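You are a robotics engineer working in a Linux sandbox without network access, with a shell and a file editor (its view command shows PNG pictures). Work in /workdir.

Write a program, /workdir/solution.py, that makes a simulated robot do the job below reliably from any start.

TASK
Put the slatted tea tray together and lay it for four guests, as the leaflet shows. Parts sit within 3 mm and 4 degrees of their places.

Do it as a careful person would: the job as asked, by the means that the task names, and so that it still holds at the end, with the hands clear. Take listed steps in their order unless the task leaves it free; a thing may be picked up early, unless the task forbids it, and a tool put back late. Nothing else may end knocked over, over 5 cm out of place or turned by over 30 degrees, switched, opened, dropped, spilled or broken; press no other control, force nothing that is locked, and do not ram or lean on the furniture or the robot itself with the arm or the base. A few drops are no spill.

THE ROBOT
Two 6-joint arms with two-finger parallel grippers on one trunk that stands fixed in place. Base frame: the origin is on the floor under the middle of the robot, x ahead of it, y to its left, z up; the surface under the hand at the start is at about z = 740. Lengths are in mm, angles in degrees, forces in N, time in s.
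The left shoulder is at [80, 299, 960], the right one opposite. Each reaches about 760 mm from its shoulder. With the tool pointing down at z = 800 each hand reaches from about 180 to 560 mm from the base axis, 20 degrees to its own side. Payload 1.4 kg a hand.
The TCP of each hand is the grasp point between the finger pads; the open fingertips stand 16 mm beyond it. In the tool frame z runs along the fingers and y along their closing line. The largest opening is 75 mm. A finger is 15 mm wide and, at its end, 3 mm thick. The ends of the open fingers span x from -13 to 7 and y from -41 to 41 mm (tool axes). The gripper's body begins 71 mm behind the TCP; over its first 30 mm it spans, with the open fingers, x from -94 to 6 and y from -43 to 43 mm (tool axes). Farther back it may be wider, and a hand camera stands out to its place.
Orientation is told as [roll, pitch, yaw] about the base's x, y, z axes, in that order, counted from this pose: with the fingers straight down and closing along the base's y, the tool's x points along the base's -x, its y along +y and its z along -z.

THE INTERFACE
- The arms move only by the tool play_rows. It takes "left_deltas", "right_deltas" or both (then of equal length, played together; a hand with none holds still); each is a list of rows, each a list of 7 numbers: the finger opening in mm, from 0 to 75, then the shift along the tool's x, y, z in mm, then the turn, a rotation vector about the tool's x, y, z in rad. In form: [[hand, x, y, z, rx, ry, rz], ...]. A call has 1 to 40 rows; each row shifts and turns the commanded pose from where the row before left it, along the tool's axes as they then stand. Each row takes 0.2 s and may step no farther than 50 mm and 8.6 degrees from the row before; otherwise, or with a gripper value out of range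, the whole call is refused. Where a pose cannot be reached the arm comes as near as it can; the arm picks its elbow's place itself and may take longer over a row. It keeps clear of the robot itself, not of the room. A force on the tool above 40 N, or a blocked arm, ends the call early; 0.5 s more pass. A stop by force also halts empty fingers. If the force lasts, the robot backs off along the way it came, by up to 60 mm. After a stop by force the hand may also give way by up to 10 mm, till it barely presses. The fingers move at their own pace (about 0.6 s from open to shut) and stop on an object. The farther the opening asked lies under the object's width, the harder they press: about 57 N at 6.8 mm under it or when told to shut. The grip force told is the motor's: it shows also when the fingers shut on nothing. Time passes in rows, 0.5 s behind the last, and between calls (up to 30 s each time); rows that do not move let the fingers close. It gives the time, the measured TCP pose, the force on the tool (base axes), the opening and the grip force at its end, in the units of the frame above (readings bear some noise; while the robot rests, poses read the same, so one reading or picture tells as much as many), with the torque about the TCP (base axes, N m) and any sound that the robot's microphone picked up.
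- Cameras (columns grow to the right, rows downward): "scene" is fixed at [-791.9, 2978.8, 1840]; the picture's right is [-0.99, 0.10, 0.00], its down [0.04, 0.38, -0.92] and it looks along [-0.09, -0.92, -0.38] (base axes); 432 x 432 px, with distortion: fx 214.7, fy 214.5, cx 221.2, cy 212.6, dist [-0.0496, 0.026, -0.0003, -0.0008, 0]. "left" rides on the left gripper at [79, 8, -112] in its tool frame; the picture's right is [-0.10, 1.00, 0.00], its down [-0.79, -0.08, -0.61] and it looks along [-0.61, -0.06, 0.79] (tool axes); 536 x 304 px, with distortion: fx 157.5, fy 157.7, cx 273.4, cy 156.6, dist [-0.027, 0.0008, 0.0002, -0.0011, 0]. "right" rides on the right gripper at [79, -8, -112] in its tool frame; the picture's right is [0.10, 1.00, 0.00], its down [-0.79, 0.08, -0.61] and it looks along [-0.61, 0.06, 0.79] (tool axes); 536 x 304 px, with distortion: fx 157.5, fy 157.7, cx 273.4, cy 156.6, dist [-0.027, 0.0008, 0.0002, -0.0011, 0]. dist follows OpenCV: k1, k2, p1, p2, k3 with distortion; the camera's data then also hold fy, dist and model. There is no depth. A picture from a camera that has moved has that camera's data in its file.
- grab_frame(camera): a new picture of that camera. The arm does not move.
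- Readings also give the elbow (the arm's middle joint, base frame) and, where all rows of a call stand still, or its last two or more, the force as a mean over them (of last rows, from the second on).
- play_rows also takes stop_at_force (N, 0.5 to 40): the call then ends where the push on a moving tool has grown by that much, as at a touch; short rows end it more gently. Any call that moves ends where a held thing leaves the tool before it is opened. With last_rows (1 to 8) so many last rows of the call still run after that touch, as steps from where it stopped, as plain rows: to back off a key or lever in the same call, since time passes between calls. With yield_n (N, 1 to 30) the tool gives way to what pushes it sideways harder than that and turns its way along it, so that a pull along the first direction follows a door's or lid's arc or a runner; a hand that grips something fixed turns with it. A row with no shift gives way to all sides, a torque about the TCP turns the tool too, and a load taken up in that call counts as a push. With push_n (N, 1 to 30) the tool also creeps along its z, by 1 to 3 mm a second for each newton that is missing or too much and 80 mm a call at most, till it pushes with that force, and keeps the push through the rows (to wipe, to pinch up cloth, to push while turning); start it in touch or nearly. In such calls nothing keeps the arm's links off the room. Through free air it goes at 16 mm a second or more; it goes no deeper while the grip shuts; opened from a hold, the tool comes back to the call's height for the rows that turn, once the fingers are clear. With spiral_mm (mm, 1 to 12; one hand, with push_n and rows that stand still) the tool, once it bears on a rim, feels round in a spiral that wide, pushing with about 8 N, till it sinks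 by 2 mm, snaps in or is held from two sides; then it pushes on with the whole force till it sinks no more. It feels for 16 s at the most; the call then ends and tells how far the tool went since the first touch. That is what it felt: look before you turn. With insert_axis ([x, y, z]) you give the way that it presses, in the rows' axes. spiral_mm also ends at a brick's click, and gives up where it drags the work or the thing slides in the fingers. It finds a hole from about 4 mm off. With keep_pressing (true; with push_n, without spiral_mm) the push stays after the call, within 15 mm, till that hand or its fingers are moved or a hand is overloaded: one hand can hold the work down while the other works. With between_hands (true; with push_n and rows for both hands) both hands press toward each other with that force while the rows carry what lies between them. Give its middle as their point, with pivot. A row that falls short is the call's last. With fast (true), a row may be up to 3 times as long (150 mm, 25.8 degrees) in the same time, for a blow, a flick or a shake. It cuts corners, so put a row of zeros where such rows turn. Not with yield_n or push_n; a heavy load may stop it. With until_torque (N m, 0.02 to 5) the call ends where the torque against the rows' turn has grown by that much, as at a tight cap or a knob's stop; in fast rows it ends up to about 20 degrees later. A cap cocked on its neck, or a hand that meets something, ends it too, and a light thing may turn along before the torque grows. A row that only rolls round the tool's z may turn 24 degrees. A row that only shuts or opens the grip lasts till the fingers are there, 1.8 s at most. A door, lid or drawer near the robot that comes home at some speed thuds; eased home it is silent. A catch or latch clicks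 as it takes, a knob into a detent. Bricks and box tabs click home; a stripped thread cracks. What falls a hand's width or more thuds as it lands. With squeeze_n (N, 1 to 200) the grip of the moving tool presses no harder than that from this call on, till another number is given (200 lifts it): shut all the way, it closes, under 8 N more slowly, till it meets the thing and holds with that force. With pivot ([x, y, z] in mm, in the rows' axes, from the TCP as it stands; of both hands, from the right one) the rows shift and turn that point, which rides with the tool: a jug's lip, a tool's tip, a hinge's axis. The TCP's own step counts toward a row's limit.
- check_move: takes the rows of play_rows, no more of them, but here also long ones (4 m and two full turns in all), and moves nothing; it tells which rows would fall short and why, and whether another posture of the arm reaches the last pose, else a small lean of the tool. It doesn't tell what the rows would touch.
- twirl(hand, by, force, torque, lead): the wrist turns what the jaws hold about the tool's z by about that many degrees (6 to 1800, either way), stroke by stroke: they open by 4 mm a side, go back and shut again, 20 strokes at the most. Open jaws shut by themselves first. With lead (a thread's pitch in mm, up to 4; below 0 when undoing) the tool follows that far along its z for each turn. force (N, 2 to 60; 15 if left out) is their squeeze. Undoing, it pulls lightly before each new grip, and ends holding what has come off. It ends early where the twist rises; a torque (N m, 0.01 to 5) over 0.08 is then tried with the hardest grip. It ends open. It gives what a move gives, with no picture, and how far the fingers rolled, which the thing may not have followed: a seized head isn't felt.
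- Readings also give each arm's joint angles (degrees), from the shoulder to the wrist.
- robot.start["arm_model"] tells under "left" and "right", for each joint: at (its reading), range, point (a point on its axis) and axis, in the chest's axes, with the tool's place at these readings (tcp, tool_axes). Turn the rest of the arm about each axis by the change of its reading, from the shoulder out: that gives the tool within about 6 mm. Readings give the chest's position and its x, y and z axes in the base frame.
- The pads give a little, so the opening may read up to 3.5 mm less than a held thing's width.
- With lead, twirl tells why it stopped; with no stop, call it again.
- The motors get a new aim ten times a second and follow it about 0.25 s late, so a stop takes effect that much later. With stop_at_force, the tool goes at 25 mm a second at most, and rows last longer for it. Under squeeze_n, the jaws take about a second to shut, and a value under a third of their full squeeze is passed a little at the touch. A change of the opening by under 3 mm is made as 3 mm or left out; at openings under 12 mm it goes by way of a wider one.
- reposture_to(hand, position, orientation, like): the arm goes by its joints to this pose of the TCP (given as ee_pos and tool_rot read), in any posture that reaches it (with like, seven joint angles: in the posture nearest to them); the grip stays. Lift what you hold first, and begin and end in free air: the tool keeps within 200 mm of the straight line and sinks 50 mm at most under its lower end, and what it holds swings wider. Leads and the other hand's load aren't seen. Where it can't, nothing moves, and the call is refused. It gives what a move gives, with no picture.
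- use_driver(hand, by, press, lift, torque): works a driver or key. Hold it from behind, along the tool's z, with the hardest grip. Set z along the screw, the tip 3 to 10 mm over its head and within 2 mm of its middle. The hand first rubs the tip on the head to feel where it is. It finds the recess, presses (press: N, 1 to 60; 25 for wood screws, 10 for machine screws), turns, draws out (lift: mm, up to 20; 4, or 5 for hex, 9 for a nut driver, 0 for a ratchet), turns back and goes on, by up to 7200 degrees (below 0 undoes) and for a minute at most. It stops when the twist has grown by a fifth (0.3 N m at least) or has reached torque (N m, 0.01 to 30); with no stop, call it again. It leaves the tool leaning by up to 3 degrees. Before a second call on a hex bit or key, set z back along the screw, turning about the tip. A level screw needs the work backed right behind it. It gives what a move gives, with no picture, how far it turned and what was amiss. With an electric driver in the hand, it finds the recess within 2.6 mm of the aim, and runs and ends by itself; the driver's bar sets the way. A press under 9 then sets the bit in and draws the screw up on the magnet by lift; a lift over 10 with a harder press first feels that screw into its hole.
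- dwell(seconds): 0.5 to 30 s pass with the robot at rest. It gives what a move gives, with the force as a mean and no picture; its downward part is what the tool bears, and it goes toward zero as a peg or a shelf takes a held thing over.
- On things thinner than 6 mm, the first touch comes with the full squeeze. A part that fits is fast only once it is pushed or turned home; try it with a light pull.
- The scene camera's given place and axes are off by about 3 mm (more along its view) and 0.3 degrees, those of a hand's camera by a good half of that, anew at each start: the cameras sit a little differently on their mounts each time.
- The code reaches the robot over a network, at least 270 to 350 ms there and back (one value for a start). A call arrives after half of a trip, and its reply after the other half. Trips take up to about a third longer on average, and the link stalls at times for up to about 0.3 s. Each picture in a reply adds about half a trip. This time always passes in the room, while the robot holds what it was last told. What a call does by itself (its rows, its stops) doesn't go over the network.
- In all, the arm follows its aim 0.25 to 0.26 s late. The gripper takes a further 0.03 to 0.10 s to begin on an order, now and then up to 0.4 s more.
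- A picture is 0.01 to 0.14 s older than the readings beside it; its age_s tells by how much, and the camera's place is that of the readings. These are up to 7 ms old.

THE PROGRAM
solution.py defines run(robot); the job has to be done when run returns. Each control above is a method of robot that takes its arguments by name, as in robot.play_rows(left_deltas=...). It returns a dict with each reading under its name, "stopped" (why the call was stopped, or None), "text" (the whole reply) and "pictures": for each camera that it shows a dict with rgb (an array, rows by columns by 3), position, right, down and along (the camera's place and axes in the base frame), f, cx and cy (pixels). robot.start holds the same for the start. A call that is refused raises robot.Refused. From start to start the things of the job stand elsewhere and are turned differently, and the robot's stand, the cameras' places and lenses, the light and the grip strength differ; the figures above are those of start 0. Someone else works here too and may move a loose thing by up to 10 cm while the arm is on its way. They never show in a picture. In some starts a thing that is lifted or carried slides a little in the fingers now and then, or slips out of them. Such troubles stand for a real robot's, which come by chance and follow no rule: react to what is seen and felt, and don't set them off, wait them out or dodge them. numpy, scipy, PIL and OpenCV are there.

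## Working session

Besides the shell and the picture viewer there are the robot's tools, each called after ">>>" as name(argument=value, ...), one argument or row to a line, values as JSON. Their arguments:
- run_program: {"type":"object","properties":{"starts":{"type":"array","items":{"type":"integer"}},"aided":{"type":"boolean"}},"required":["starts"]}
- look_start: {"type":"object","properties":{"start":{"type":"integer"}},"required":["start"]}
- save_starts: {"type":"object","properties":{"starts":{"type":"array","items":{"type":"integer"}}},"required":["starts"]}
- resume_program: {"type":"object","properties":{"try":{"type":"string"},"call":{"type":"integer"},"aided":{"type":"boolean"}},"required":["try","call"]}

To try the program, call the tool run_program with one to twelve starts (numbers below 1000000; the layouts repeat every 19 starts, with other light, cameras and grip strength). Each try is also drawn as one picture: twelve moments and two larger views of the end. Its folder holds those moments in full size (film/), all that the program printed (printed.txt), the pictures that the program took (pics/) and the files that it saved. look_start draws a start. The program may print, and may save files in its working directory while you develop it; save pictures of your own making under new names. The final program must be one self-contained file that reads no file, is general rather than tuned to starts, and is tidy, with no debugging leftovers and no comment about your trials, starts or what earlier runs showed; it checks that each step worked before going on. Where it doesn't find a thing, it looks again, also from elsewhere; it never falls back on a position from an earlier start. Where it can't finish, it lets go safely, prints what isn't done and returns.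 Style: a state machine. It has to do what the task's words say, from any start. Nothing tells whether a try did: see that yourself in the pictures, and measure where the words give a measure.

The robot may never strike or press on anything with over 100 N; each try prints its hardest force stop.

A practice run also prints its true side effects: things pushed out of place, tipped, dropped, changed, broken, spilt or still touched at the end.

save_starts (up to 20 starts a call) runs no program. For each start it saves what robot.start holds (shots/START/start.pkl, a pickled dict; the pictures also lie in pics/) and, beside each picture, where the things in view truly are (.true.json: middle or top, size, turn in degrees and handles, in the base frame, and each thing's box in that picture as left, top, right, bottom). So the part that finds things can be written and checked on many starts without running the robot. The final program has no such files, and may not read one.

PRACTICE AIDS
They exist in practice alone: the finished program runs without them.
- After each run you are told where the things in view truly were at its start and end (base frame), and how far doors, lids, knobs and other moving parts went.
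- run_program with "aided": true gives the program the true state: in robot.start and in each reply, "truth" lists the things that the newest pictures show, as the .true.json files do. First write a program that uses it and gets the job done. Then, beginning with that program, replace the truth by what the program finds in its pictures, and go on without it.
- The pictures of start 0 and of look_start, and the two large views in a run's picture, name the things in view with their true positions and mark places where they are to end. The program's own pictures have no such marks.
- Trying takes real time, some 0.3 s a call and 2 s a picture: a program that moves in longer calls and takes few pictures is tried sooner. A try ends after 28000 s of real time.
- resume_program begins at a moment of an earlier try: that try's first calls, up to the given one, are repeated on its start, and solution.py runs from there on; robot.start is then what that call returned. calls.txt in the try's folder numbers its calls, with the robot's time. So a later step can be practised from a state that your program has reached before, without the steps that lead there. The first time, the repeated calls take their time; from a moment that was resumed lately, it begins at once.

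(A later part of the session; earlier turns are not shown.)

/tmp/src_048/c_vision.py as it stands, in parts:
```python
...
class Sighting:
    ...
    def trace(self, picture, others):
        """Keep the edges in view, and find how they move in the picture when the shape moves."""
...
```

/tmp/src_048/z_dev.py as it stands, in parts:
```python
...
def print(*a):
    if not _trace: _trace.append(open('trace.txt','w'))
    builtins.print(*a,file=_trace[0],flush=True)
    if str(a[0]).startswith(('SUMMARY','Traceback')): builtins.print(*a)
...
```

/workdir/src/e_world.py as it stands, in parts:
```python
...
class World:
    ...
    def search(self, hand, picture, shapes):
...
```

```bash
cd /workdir/dev; python3 yaw.py 048 049 047 046; cd ..; grep -n "class Pitcher\|^PITCHER\|^def sole" -A12 src/b_shapes.py src/f_planner.py | head -80; grep -n "def turn_for" -A22 src/f_planner.py
```

```text
pitcher 27 est/true at release, check, end: mean [-0.15 -0.19 -0.15 -0.11 -0.33 -0.15] sd [0.96 1.09 0.95 1.07 1.15 1.04] err sd [0.78 0.76 0.69] [11 13  2  1]
   046_start250 [-1.67 -2.   -1.58 -2.   -2.2  -2.  ]
   048_start257 [2.04 2.   1.98 2.   1.88 2.  ]
   048_start288 [-2.2  -3.   -2.2  -3.   -2.67 -3.  ]
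teapot 28 est/true at release, check, end: mean [-0.01 -0.18 -0.2  -0.21  0.13  0.11] sd [0.16 0.54 0.43 0.56 0.63 0.72] err sd [0.51 0.34 0.33] [19  7  2]
   048_start421 [-0.19  0.    0.27  0.    1.96  2.  ]
   049_start266 [0.05 1.   0.21 1.   1.31 2.  ]
src/b_shapes.py:214:class Pitcher(Shape):
src/b_shapes.py-215-    name, half, height, waist, period, contrast = "pitcher", (32, 28), 66, 36, 360, GREEN
src/b_shapes.py-216-    body = Lathe((19, 0), (22.4, 6), (26.6, 14), (28.1, 22), (26.9, 34), (25.5, 48), (24.6, 57), (25.5, 66))
src/b_shapes.py-217-    mouth, rests = loop(lambda angle: 24.3 + 6.1 * np.exp(-(angle / 17) ** 2), 66.3, 56), (0, 94, 180)
src/b_shapes.py-218-
src/b_shapes.py-219-    def distance(self, P):
src/b_shapes.py-220-        return np.minimum(self.body.distance(P), length(P - (27, 0, 62)) - 4)
src/b_shapes.py-221-
src/b_shapes.py-222-    def outline(self, eye, up):
src/b_shapes.py-223-        inner = tube(self.mouth, 1.5, eye, -1, BRIGHT)
src/b_shapes.py-224-        return np.vstack([self.flanks(self.body.outline(eye, GREEN), eye), self.rim(self.mouth, 1.2, eye),
src/b_shapes.py-225-                          inner[(inner[:, POINT][:, :2] @ unit(eye[:2]) > -5) & self.opens_to(eye)]])
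src/b_shapes.py-226-
--
src/f_planner.py:111:def sole(shape):
src/f_planner.py-112-    """A sparse grid over the shape's footprint."""
src/f_planner.py-113-    return np.unique(((shape.skin / 8).round() * 8).clip(shape.skin.min(0), shape.skin.max(0)) * (1, 1, 0), axis=0)
src/f_planner.py-114-
src/f_planner.py-115-
src/f_planner.py-116-def symmetries(shape):
src/f_planner.py-117-    return flat(0, 0, 0, np.arange(0, 360, shape.period or 10))
src/f_planner.py-118-
src/f_planner.py-119-
src/f_planner.py-120-def grown(heights, margin):
src/f_planner.py-121-    return cv2.dilate(heights, cv2.getStructuringElement(cv2.MORPH_ELLIPSE, (2 * (margin // GRID) + 1,) * 2))
src/f_planner.py-122-
src/f_planner.py-123-
319:    def turn_for(self, hand, target, opening):
320-        """The turn of the held part, among those that look alike, with which it is best set down; None if there is none."""
321-        turns = symmetries(self.part.shape)
322-        tools = target @ turns @ inverse(self.part.local)
323-        costs = self.costs(hand, tools, opening) + 0.02 * np.abs(hand.joints_for(tools)[0][:, 5])
324-        return turns[costs.argmin()] if costs.min() < np.inf else None
325-
326-    def viewpoint(self, hand, point, height, spin=0.0):
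327-        """The tool pose from which the camera best sees a point from about this height; None if there is none."""
328-        towards = np.degrees(np.arctan2(*(point - hand.shoulder)[1::-1]))
329-        tilt, swerve, rise = (grid.ravel() for grid in np.meshgrid(np.arange(-20, 51, 10), (-30, 0, 30), (0, 40, 80)))
330-        R = turn(2, towards + spin + swerve) @ turn(1, -tilt) @ DOWN
331-        ray = R @ unit(np.array([-0.3, 0, 1]))
332-        tools = pose(point + ray * ((height + rise) / ray[:, 2])[:, None] - R @ hand.mount[:3, 3], R)
333-        clear = self.depths(apply(tools, hand.gripper.cloud(WIDE_OPEN)), 20)[0] < -20
334-        costs = np.where(clear & (hand.joints_for(tools)[1] > 15), np.abs(tilt) + np.abs(swerve) + 0.5 * rise, np.inf)
335-        return tools[costs.argmin()] if costs.min() < np.inf else None
336-
337-    def route(self, hand, target):
338-        """Joint readings that lead to a tool pose: up, across as low as is safe for a load that may swing, and down."""
339-        points = hand.gripper.cloud(hand.opening or hand.width)
340-        if self.part is not None and self.part.parent is hand:
341-            load = apply(self.part.local, np.vstack([sole(self.part.shape), self.part.shape.extremes]))
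```

```bash
cd /workdir; for r in 048_start288 048_start257 046_start250; do echo == $r; awk '/reach pitcher/{p=1} /reach teapot/{p=0} p' runs/$r/trace.txt | cut -c1-200 | tail -32; done
```

```text
== 048_start288
   900s reach pitcher right fam 0 at [ 393.  -474.8  739.5] lean 0 tilt 0 to ('pitcher', array([445.7, -55.2]))
    576 r see 10F P0.94   grasp [ 0.2 -4.  99.8  1.3  0.2  0.6] M[ 393.1 -474.9  772.5] L0 T[413.0, -466.0, 773.0] -47.0 0
   906s grasp 
    578 r see 10F P0.91   grasp [ 0.  -1.3 60.3  0.5  0.1  0.1] M[ 393.1 -475.   772.5] L0 T[413.0, -466.0, 773.0] -47.0 0
    580 r see 11F P0.95   grasp [ 1.2 -0.9 -0.  -0.2  0.1 -0.2] M[ 392.9 -475.1  772.5] L0 T[413.0, -466.0, 773.0] -47.0 0
    583 r see 11F P0.96   grasp [ 1.3 -1.2  0.9  0.1 -0.  -0.3] M[ 392.8 -475.2  772.5] L0 T[413.0, -466.0, 773.0] -47.0 0
    586 r see 11F P0.97   grasp [ 0.1 -0.9  0.3 -0.1 -0.  -0.3] M[ 392.8 -475.2  772.5] L0 T[413.0, -466.0, 773.0] -47.0 0
   924s carry width 56.7
    589 r see 10F P0.86   inhand [ 0.7 -0.4  1.5  0.6 -1.1  0.5]
    591 r see 11F P0.71   est [ 0.1  1.5 23.9] yaw -0.5 lean 1.2 TRUE [-0.8  2.5 25. ] yaw -3.0 tilt 1 inhand [1.5 0.2 2.5 0.3 0.  0.6]
   931s set_down 
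    593 r see 11F P0.66   est [ 6.7 -1.7  9.9] yaw 0.2 lean 1.3 TRUE [ 5.6 -1.1 11. ] yaw -2.0 tilt 1 inhand [ 1.5  0.3  2.5  0.1 -0.   0.8]
    596 r see 11F P0.68   est [ 0.  -0.6  7.4] yaw 0.0 lean 0.4 TRUE [-0.1  0.4  9. ] yaw -3.0 tilt 0 inhand [ 1.4  0.4  2.3  0.  -0.3  0.9]
    598 r see 11F P0.74   est [-1.2 -1.1 -1.8] yaw 0.1 lean 1.5 TRUE [-0.8  1.1  0. ] yaw -3.0 tilt 1 inhand [ 1.   0.4  1.6 -0.1 -1.2  0.9]
    600 r see 11F P0.70   est [-2.9 -0.4  7.1] yaw 0.4 lean 1.9 TRUE [-2.2  1.1  9. ] yaw -2.0 tilt 1 inhand [ 1.   0.4  1.5 -0.2 -1.2  1.1]
    602 r see 11F P0.73   est [-0.2 -0.3  7.1] yaw 0.1 lean 0.4 TRUE [-0.1  0.4  9. ] yaw -3.0 tilt 1 inhand [ 1.   0.5  1.5 -0.2 -1.3  1. ]
    604 r see 11F P0.68   est [-0.4 -1.6 -1.8] yaw -0.2 lean 0.3 TRUE [-0.8 -0.4  0. ] yaw -3.0 tilt 1 inhand [ 0.8  0.5  1.3 -0.2 -1.6  0.8]
    606 r see 11F P0.71   est [-0.5 -1.6  9.6] yaw -0.4 lean 0.6 TRUE [-0.8 -0.4 11. ] yaw -3.0 tilt 1 inhand [ 1.   0.5  1.4 -0.2 -1.5  0.9]
    608 r see 11F P0.69   est [-0.8 -2.5  6.3] yaw -0.3 lean 0.2 TRUE [-0.8 -0.4  8. ] yaw -3.0 tilt 1 inhand [ 0.9  0.6  1.4 -0.3 -1.6  0.9]
    611 r see 11F P0.68   est [-2.4 -1.4  6.3] yaw -0.4 lean 0.4 TRUE [-2.2 -0.4  9. ] yaw -3.0 tilt 1 inhand [ 0.8  0.6  1.3 -0.2 -1.8  0.9]
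    614 r see 11F P0.70   est [-0.7 -0.   7.6] yaw 0.1 lean 0.2 TRUE [-0.8  1.1 10. ] yaw -3.0 tilt 1 inhand [ 0.8  0.6  1.3 -0.3 -1.8  1. ]
    616 r see 11F P0.70   est [-2.7  0.  -2. ] yaw -0.4 lean 0.8 TRUE [-2.2  1.1  0. ] yaw -3.0 tilt 1 inhand [ 0.7  0.6  1.2 -0.3 -2.3  1.1]
    618 r see 11F P0.69   est [-4.8  0.4  8.5] yaw -0.2 lean 0.9 TRUE [-4.3  1.8 11. ] yaw -3.0 tilt 1 inhand [ 0.8  0.7  1.3 -0.4 -2.1  1.1]
    620 r see 11F P0.67   est [0.5 1.6 8.6] yaw 0.3 lean 0.3 TRUE [ 0.6  2.5 11. ] yaw -3.0 tilt 1 inhand [ 1.   0.6  1.4 -0.3 -1.9  1.2]
    623 r see 11F P0.65   est [-1.  -0.2  3.4] yaw 0.0 lean 0.6 TRUE [-0.8  1.1  6. ] yaw -3.0 tilt 1 inhand [ 0.9  0.7  1.2 -0.5 -2.2  1.4]
    626 r see 11F P0.70   est [ 1.  -0.2 12.2] yaw 0.2 lean 0.4 TRUE [ 0.6  1.1 14. ] yaw -3.0 tilt 1 inhand [ 1.   0.7  1.4 -0.4 -2.   1.4]
    629 r see 11F P0.67   est [-0.7 -1.1  7.3] yaw -0.2 lean 0.3 TRUE [-0.8 -0.4  9. ] yaw -3.0 tilt 1 inhand [ 0.9  0.7  1.3 -0.4 -2.1  1.4]
    632 r see 11F P0.68   est [ 0.1 -0.6  8.3] yaw 0.1 lean 0.2 TRUE [-0.1  0.4 10. ] yaw -3.0 tilt 1 inhand [ 0.9  0.7  1.3 -0.4 -2.1  1.5]
    634 r see 11F P0.69   est [-1.2 -0.5 -2. ] yaw 0.0 lean 0.5 TRUE [-1.5  0.4  0. ] yaw -3.0 tilt 1 inhand [ 0.8  0.7  1.1 -0.5 -2.4  1.6]
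   986s check width 64.8
    638 r see 11F P0.76   est [-1.1 -0.4 -0. ] yaw -1.0 lean 0.0 TRUE [-0.8  1.1  0. ] yaw -3.0 tilt 0 M[445.6 -57.1 821.3] L0 T[455.0, -46.0, 821.0] 42.0 0
    640 r see 11F P0.83   est [-1.  -0.5 -0. ] yaw -1.6 lean 0.0 TRUE [-0.8  1.1  0. ] yaw -3.0 tilt 0 M[445.7 -57.  821.3] L0 T[455.0, -46.0, 821.0] 42.0 0
== 048_start257
   470s reach pitcher left fam 0 at [ 268.7 -112.2  740.1] lean 0 tilt 0 to ('pitcher', array([346. , 297.2]))
    324 l see  9F P0.95   grasp [  1.6  -1.1 101.1  -0.1   0.   -0.2] M[ 268.6 -112.5  773.1] L0 T[271.0, -118.0, 773.0] 70.0 0
   475s grasp 
    326 l see  9F P0.92   grasp [ 1.2 -1.3 61.1 -0.1  0.1 -0.2] M[ 268.5 -112.6  773.1] L0 T[271.0, -118.0, 773.0] 70.0 0
    328 l see  9F P0.92   grasp [ 0.4  0.1  0.  -0.1  0.1 -0.1] M[ 268.5 -112.7  773.1] L0 T[271.0, -118.0, 773.0] 70.0 0
   486s carry width 56.6
    331 l see  8F P0.77   inhand [ 0.2 -0.2  3.2 -0.3 -0.3 -0.4]
    333 l see  9F P0.78   est [-1.5 -2.  28.5] yaw -0.5 lean 0.2 TRUE [-2. -2. 29.] yaw 1.0 tilt 0 inhand [ 0.4 -0.4  3.5 -0.1 -0.2 -0.6]
   492s set_down 
    335 l see  9F P0.78   est [ 1.2 -0.3  5.4] yaw 0.1 lean 0.3 TRUE [ 1. -1.  6.] yaw 1.0 tilt 0 inhand [ 0.3 -0.4  3.5 -0.1 -0.2 -0.8]
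    338 l see  9F P0.77   est [0.4 1.  5.4] yaw -0.1 lean 0.4 TRUE [0. 0. 6.] yaw 2.0 tilt 0 inhand [ 0.2 -0.4  3.5 -0.2 -0.4 -1. ]
    341 l see  9F P0.76   est [-0.8  0.5  7.2] yaw 0.1 lean 0.2 TRUE [-1.  0.  8.] yaw 2.0 tilt 0 inhand [ 0.3 -0.3  3.5 -0.2 -0.3 -1. ]
    344 l see  9F P0.76   est [-0.7  0.8  7.1] yaw 0.1 lean 0.3 TRUE [-1.  0.  7.] yaw 2.0 tilt 0 inhand [ 0.1 -0.2  3.6 -0.3 -0.5 -0.9]
    347 l see  9F P0.77   est [-0.2 -1.8  7.7] yaw 0.3 lean 0.2 TRUE [ 0. -2.  8.] yaw 2.0 tilt 0 inhand [ 0.1 -0.3  3.6 -0.3 -0.5 -0.6]
    350 l see  9F P0.78   est [-0.   0.5  6.4] yaw -0.2 lean 0.0 TRUE [0. 0. 7.] yaw 1.0 tilt 0 inhand [ 0.1 -0.3  3.6 -0.2 -0.4 -0.8]
    352 l see  9F P0.76   est [-0.5  1.5 -0.2] yaw -0.3 lean 0.3 TRUE [-1.  1.  0.] yaw 1.0 tilt 0 inhand [ 0.1 -0.3  3.6 -0.2 -0.4 -1. ]
    354 l see  9F P0.77   est [-0.1 -1.6 13.3] yaw -0.2 lean 0.3 TRUE [-1. -2. 13.] yaw 2.0 tilt 0 inhand [ 0.2 -0.3  3.6 -0.2 -0.3 -1.2]
    356 l see  9F P0.78   est [-0.3  0.3  7.3] yaw -0.2 lean 0.2 TRUE [-1.  0.  8.] yaw 2.0 tilt 0 inhand [ 0.1 -0.3  3.6 -0.2 -0.4 -1.2]
    358 l see  9F P0.78   est [-0.6  1.7 -0.4] yaw -0.1 lean 0.3 TRUE [-1.  1.  0.] yaw 2.0 tilt 0 inhand [ 0.1 -0.3  3.6 -0.3 -0.4 -1.3]
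    360 l see  9F P0.77   est [-0.7  0.2 13.4] yaw 0.2 lean 0.1 TRUE [-1.  0. 13.] yaw 2.0 tilt 0 inhand [ 0.2 -0.3  3.7 -0.2 -0.2 -1.1]
    362 l see  9F P0.76   est [-0.3  0.4  8.9] yaw -0.1 lean 0.0 TRUE [-1.  0.  9.] yaw 2.0 tilt 0 inhand [ 0.2 -0.3  3.7 -0.2 -0.1 -1.1]
    364 l see  9F P0.77   est [-0.5  1.8 -0.2] yaw -0.2 lean 0.4 TRUE [-1.  1.  0.] yaw 2.0 tilt 0 inhand [ 0.1 -0.3  3.7 -0.3 -0.2 -1.1]
    366 l see  9F P0.75   est [-0.3  1.3 11.4] yaw -0.2 lean 0.1 TRUE [-1.  1. 11.] yaw 2.0 tilt 0 inhand [ 0.2 -0.3  3.7 -0.2 -0.1 -1.3]
    368 l see  9F P0.79   est [0.  0.6 6.9] yaw 0.0 lean 0.3 TRUE [-1.  0.  7.] yaw 2.0 tilt 0 inhand [ 0.3 -0.4  3.7 -0.1  0.1 -1.2]
    370 l see  9F P0.78   est [-0.2  1.9 -0. ] yaw 0.1 lean 0.3 TRUE [-1.  1.  0.] yaw 2.0 tilt 0 inhand [ 0.2 -0.4  3.7 -0.2  0.  -1.2]
    372 l see  9F P0.79   est [-0.2  1.2 13.2] yaw 0.1 lean 0.2 TRUE [-1.  1. 13.] yaw 2.0 tilt 0 inhand [ 0.2 -0.4  3.7 -0.1  0.1 -1.2]
    374 l see  9F P0.77   est [ 0.2 -0.2  7.3] yaw 0.0 lean 0.1 TRUE [ 0. -1.  7.] yaw 2.0 tilt 0 inhand [ 0.2 -0.4  3.7 -0.2  0.  -1.3]
    376 l see  9F P0.78   est [ 0.1  1.6 -0.1] yaw -0.1 lean 0.3 TRUE [-1.  1.  0.] yaw 2.0 tilt 0 inhand [ 0.2 -0.3  3.7 -0.2  0.1 -1.4]
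   544s check width 65.5
    380 l see 10F P0.89   est [0.  1.4 0. ] yaw 0.7 lean 0.0 TRUE [-1.  1.  0.] yaw 2.0 tilt 0 M[344.5 297.5 821.4] L0 T[354.0, 290.0, 821.0] 92.0 0
    382 l see 11F P0.93   est [0.  1.4 0. ] yaw 1.0 lean 0.0 TRUE [-1.  1.  0.] yaw 2.0 tilt 0 M[344.6 297.4 821.4] L0 T[354.0, 290.0, 821.0] 92.0 0
== 046_start250
   706s reach pitcher right fam 0 at [ 394.3 -474.1  739.5] lean 0 tilt 10 to ('pitcher', array([445.5, -54.5]))
    443 r see  2  P0.98   grasp [ 18.8  -2.4 102.9   0.5   0.    0.5] M[ 394.2 -474.3  772.5] L0 T[413.0, -466.0, 773.0] -47.0 0
   712s grasp 
    445 r see  1  P0.97   grasp [ 8.9 -0.  58.7  0.1 -0.1  0.2] M[ 394.1 -474.3  772.5] L0 T[413.0, -466.0, 773.0] -47.0 0
    447 r see  1  P0.98   grasp [-0.6  0.1 -1.3 -0.   0.   0.1] M[ 394.  -474.4  772.5] L0 T[413.0, -466.0, 773.0] -47.0 0
   723s carry width 55.8
    450 r see  1  P0.90   inhand [ 1.6 -0.2  1.9  0.  -0.9  0.2]
    452 r see  8F P0.79   est [ 0.3 -2.1 23.9] yaw 0.0 lean 0.4 TRUE [-0.8 -1.8 25. ] yaw -1.0 tilt 1 inhand [ 2.1  0.   1.6 -0.2 -0.8  0.6]
   729s set_down 
    454 r see  8F P0.80   est [-0.4  0.6  8.1] yaw 0.2 lean 0.1 TRUE [-0.8  1.1  9. ] yaw 0.0 tilt 0 inhand [ 2.1 -0.   1.5 -0.1 -0.8  0.6]
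    457 r see  8F P0.83   est [ 1.6  1.1 11. ] yaw 0.2 lean 0.2 TRUE [ 2.   1.1 12. ] yaw -1.0 tilt 1 inhand [ 1.9 -0.   1.5 -0.1 -1.   0.8]
    460 r see  8F P0.80   est [-0.5  1.1  6.2] yaw 0.3 lean 0.1 TRUE [-0.8  1.1  7. ] yaw -1.0 tilt 1 inhand [ 2.1 -0.1  1.5 -0.  -0.9  0.9]
    463 r see  8F P0.82   est [ 0.6 -0.7  8.4] yaw -0.2 lean 0.3 TRUE [-0.1 -1.1 10. ] yaw -1.0 tilt 1 inhand [ 2.1 -0.1  1.6 -0.  -0.7  1.1]
    466 r see  8F P0.85   est [ 0.  -0.9  7.9] yaw 0.1 lean 0.3 TRUE [-0.1 -1.1  9. ] yaw -1.0 tilt 0 inhand [ 2.1 -0.   1.6 -0.1 -0.7  1.1]
    469 r see  8F P0.82   est [ 0.1 -0.1  7. ] yaw 0.1 lean 0.2 TRUE [-0.8 -0.4  8. ] yaw -1.0 tilt 0 inhand [ 2.1 -0.1  1.6  0.  -0.7  1.1]
    471 r see  8F P0.80   est [-3.2  0.4 -1.3] yaw -0.2 lean 0.8 TRUE [-2.9  0.4  0. ] yaw -1.0 tilt 0 inhand [ 2.  -0.1  1.6 -0.  -0.8  1.1]
    473 r see  8F P0.79   est [-5.5  1.1  6.2] yaw -0.1 lean 1.5 TRUE [-5.1  1.1  7. ] yaw -1.0 tilt 1 inhand [ 2.  -0.1  1.5  0.1 -1.   1.1]
    475 r see  8F P0.83   est [-0.4 -0.   8.5] yaw 0.1 lean 0.1 TRUE [-0.8 -0.4 10. ] yaw -1.0 tilt 0 inhand [ 2.  -0.1  1.5 -0.  -0.9  1.2]
    477 r see  8F P0.80   est [-2.7  0.3 -1.5] yaw 0.0 lean 0.4 TRUE [-2.9  0.4  0. ] yaw -1.0 tilt 0 inhand [ 2.  -0.1  1.5  0.1 -0.9  1.3]
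    479 r see  8F P0.78   est [-3.7  0.6  7.2] yaw 0.2 lean 0.6 TRUE [-2.9  0.4  9. ] yaw -1.0 tilt 0 inhand [ 2.1 -0.1  1.4  0.2 -0.9  1.5]
    481 r see  8F P0.77   est [ 0.6 -0.   6.5] yaw -0.1 lean 0.3 TRUE [ 0.6 -0.4  8. ] yaw -2.0 tilt 1 inhand [ 2.  -0.1  1.5  0.1 -0.9  1.5]
    483 r see  8F P0.78   est [-0.5  0.2 -1.6] yaw -0.1 lean 0.4 TRUE [-0.1  0.4  0. ] yaw -2.0 tilt 0 inhand [ 1.9 -0.   1.5  0.  -1.1  1.4]
   772s check width 64.7
    487 r see 11F P0.87   est [-0.5  0.1 -0. ] yaw -0.5 lean 0.0 TRUE [-0.1  0.4  0. ] yaw -2.0 tilt 0 M[444.7 -55.  821.4] L0 T[455.0, -46.0, 821.0] 43.0 0
    489 r see 12F P0.88   est [-0.4  0.1 -0. ] yaw -0.8 lean 0.0 TRUE [-0.1  0.4  0. ] yaw -2.0 tilt 0 M[444.8 -55.  821.4] L0 T[455.0, -46.0, 821.0] 43.0 0
```

```bash
cd /workdir; cat > dev/yaw2.py <<'EOF'
import sys,os,re,numpy as np
np.set_printoptions(precision=2,suppress=True,linewidth=200)
num=lambda s:np.array(s.split(),float)
for what in ('pitcher','teapot'):
  rows=[]
  for name in sorted(os.listdir('/workdir/runs')):
    f=f'/workdir/runs/{name}/trace.txt'
    if not name.startswith(tuple(sys.argv[1:])) or not os.path.exists(f): continue
    cur=None
    for line in open(f):
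        m=re.match(r'\s*\d+s (\w+) ?(.*)',line)
        if m:
            st=m[1]
            if st=='reach':
                if cur and cur['set'] and cur['chk']: rows.append(cur)
                cur=dict(name=name,info=m[2],g=None,first=None,set=[],chk=[]) if m[2].startswith(what) and f"to ('{what}'" in m[2] else None
            continue
        if not cur: continue
        g=re.search(r'grasp \[(.*?)\]',line);i=re.search(r'inhand \[(.*?)\]',line);y=re.findall(r'yaw (-?[\d.]+)',line)
        if g: cur['g']=num(g[1])
        if i and cur['first'] is None: cur['first']=num(i[1])
        if st=='set_down' and i and len(y)==2: cur['set'].append((num(i[1])[5],float(y[0]),float(y[1])))
        if st=='check' and len(y)==2: cur['chk'].append((float(y[0]),float(y[1])))
  a=np.array([(r['g'][5],r['first'][5],*r['set'][-1],*r['chk'][-1],len(r['set']),'left' in r['info']) for r in rows])
  print(what,len(a));print(' grasp, first, last inhand, est, true, chk est, chk true, n');print(a.mean(0),a.std(0))
  e=a[:,4]-a[:,3];d=a[:,2]+a[:,0];d2=a[:,2]-a[:,0]
  for nm,x in (('last',a[:,2]),('last+g',d),('last-g',d2),('first',a[:,1]),('chk',a[:,5])):
    p=np.polyfit(x,e,1);print(nm,p,'sd',e.std(),'->',(e-np.polyval(p,x)).std())
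  for side in (0,1): s=a[:,-1]==side;print('side',side,s.sum(),'e mean',e[s].mean(),'sd',e[s].std(),'inhand',a[s,2].mean(),a[s,2].std())
EOF
python3 dev/yaw2.py 03 04; grep -n "def look" -A95 src/e_world.py | head -190
```

```text
pitcher 139
 grasp, first, last inhand, est, true, chk est, chk true, n
[-0.02  0.09 -0.02 -0.02  0.11  0.19  0.12  6.98  0.63] [0.21 0.52 1.08 0.18 1.31 0.95 1.32 5.28 0.48]
last [-0.59  0.11] sd 1.313931041510014 -> 1.148463776459171
last+g [-0.61  0.1 ] sd 1.313931041510014 -> 1.1531261388340468
last-g [-0.54  0.12] sd 1.313931041510014 -> 1.155749848447382
first [-0.77  0.19] sd 1.313931041510014 -> 1.2510647059099897
chk [ 1.09 -0.08] sd 1.313931041510014 -> 0.7976484273600289
side 0 52 e mean -0.19615384615384618 sd 1.1663489282736994 inhand 0.17115384615384613 0.9586321461937193
side 1 87 e mean 0.3149425287356321 sd 1.3592195813260903 inhand -0.135632183908046 1.1267874190368954
teapot 117
 grasp, first, last inhand, est, true, chk est, chk true, n
[ 0.   -0.52 -0.52  0.01 -0.03 -0.16 -0.05  8.09  0.96] [0.2  1.68 1.98 0.2  0.65 0.65 0.76 5.07 0.2 ]
last [ 0.06 -0.  ] sd 0.5630072245769612 -> 0.5504741173124517
last+g [ 0.06 -0.  ] sd 0.5630072245769612 -> 0.5508329909964269
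last-g [ 0.06 -0.  ] sd 0.5630072245769612 -> 0.5503606917091325
first [0.09 0.01] sd 0.5630072245769612 -> 0.5424016777215195
chk [0.59 0.06] sd 0.5630072245769612 -> 0.41257951057468956
side 0 5 e mean 0.2 sd 0.5099019513592785 inhand -0.3799999999999999 2.347253714450144
side 1 112 e mean -0.04553571428571429 sd 0.5629781131334921 inhand -0.525892857142857 1.9642676541377546
197:    def look(self, hand, shot=None, fallen=None):
198-        """Take a picture, follow the known parts in it, and search it for the lost ones, except a kind that may have fallen."""
199-        picture = hand.picture(shot)
200-        self.age(hand)
201-        for part in self.known():
202-            part.in_view = False
203-            self.blur(part, (0.3, 0.1, 0.3, 0.25, 0.5, 0.25) if part.parent is hand else (0.04, 0.04, 0, 0, 0, 0.03))
204-        self.track(hand, picture, fallen)
205-        self.weed()
206-        for shapes in ((SLAT, PAN, FRAME), (TEAPOT, PITCHER, SIEVE, CUP, LID)):
207-            self.search(hand, picture, [shape for shape in shapes if shape is not fallen])
208-        self.map_table(hand, picture)
209-        picture.camera = hand.camera
210-        return picture
211-
212-    def scene(self, hand, but=()):
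213-        back = inverse(hand.camera)
214-        return [(part.shape, back @ part.pose) for part in self.known() if part not in but and not part.lost]
215-
216-    def fit(self, hand, picture, parts, extra=0.0):
217-        A, back = self.relative_motion(parts, hand), inverse(hand.camera)
218-        covariance = A @ self.covariance @ A.T + np.diag(np.resize(SEATED * 2 + 0.25 + extra, len(A)) ** 2)
219-        return align(picture, [(part.shape, back @ part.pose) for part in parts], covariance, self.scene(hand, parts))
220-
221-    def track(self, hand, picture, fallen):
222-        back = inverse(hand.camera)
223-        middles = {part: (back @ part.pose)[:3, 3] for part in self.known()
224-                   if not part.covered and not (part.lost and part.shape is fallen and part.parent is None)}
225-        parts = [part for part, at in middles.items() if length(at) < 330 + 5 * max(part.shape.half) and length(at) < 750
226-                 and at[2] > 0.3 * length(at) - max(part.shape.half)]
227-        if not parts:
228-            return
229-        pairs = list(zip(parts, self.fit(hand, picture, parts)))
230-        if self.frame in parts and self.refit_frame(hand, picture, dict(pairs)[self.frame]):
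231-            pairs = list(zip(parts, self.fit(hand, picture, parts)))
232-        good = [(part, s) for part, s in pairs if s.good and (not part.lost or s.share > 0.3 and s.agreement > 0.72)]
233-        if good:
234-            self.absorb(hand, good)
235-        for part, s in pairs:
236-            if (part, s) not in good and s.amount > 10 and s.share > 0.25:
237-                spread = LOOSE * (1, 1, 0, 0, 0, 1) if part.stands_on_table else LOOSE
238-                wide, = self.fit(hand, picture, [part], spread)
239-                if wide.good and wide.support > 0.5 and wide.agreement > 0.75 and (wide.share > 0.45 or part.parent is hand):
240-                    self.blur(part, spread)
241-                    self.absorb(hand, [(part, wide)])
242-                    good.append((part, wide))
243-                elif s.agreement > 0.7 and not part.lost:
244-                    self.absorb(hand, [(part, s)])
245-                    good.append((part, s))
246-                elif s.share > 0.4 and s.amount > 14 and part.parent is not hand:
247-                    self.count_miss(part, s)
248-            if part.parent is hand and part not in dict(good):
249-                good += self.find_in_hand(hand, picture, part)
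250-        for part, s in good:
251-            part.hits, part.misses, part.in_view, part.sighting = part.hits + 1, 0, True, s
252-            if isinstance(part.parent, Part):
253-                part.parent.misses = 0
254-
255-    def refit_frame(self, hand, picture, s):
256-        """The frame's edges run close side by side, so a poor fit may have taken one for another. Returns whether it had."""
257-        if s.good and s.amount > 30 and s.agreement < 0.85:
258-            wide, = self.fit(hand, picture, [self.frame], LOOSE * (0.6, 0.6, 1, 0.2, 0.2, 0.3))
259-            if wide.good and wide.agreement > max(0.85, s.agreement + 0.1):
260-                self.blur(self.frame, (1, 1, 0, 0, 0, 0.3))
261-                self.absorb(hand, [(self.frame, wide)])
262-                return True
263-        return False
264-
265-    def count_miss(self, part, s):
266-        """A picture that should show a part does not. Outlines are faint in flat views, and a part that has been put in
267-        its place is not given up at once."""
268-        steepness = s.eye[2] / length(s.eye)
269-        faint = (s.inside > (0.5 if part.fallen else 0.35 if steepness < 0.42 else 1)
270-                 or self.is_capped(part) and s.agreement > 0.25)
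271-        if steepness > (0.5 if part.parent else 0.3) and not faint:
272-            part.misses += 0.5 if part.parent else 1
273-
274-    def weed(self):
275-        """Give up parts that are far from the kit and, of two that have come to follow the same thing, the less seen."""
276-        for part in self.known():
277-            if part.parent is None and not self.among_kit(part.middle):
278-                part.local, part.in_view = None, False
279-        for a, b in permutations(self.parts, 2):
280-            if a.shape is b.shape and not a.lost and b.local is not None and b.parent is None:
281-                if length(a.middle - b.middle) < 9 and (a.parent or a.hits >= b.hits):
282-                    b.local, b.in_view = None, False
283-
284-    def compare(self, hand, picture, part, options, spread=LOOSE / 2):
285-        """Sightings of a part at some poses in the tool's axes, and a score for each."""
286-        others, covariance = self.scene(hand, [part]), np.diag(spread) ** 2
287-        tries = [align(picture, [(part.shape, inverse(hand.mount) @ option)], covariance, others)[0] for option in options]
288-        return tries, np.array([s.good * (s.agreement + 0.3 * s.support) * s.amount / (s.amount + 3) for s in tries])
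289-
290-    def find_in_hand(self, hand, picture, part, options=None):
291-        """Try other poses for a held part: by default, those after a slide in the fingers and a swing between them."""
292-        if options is None:
```

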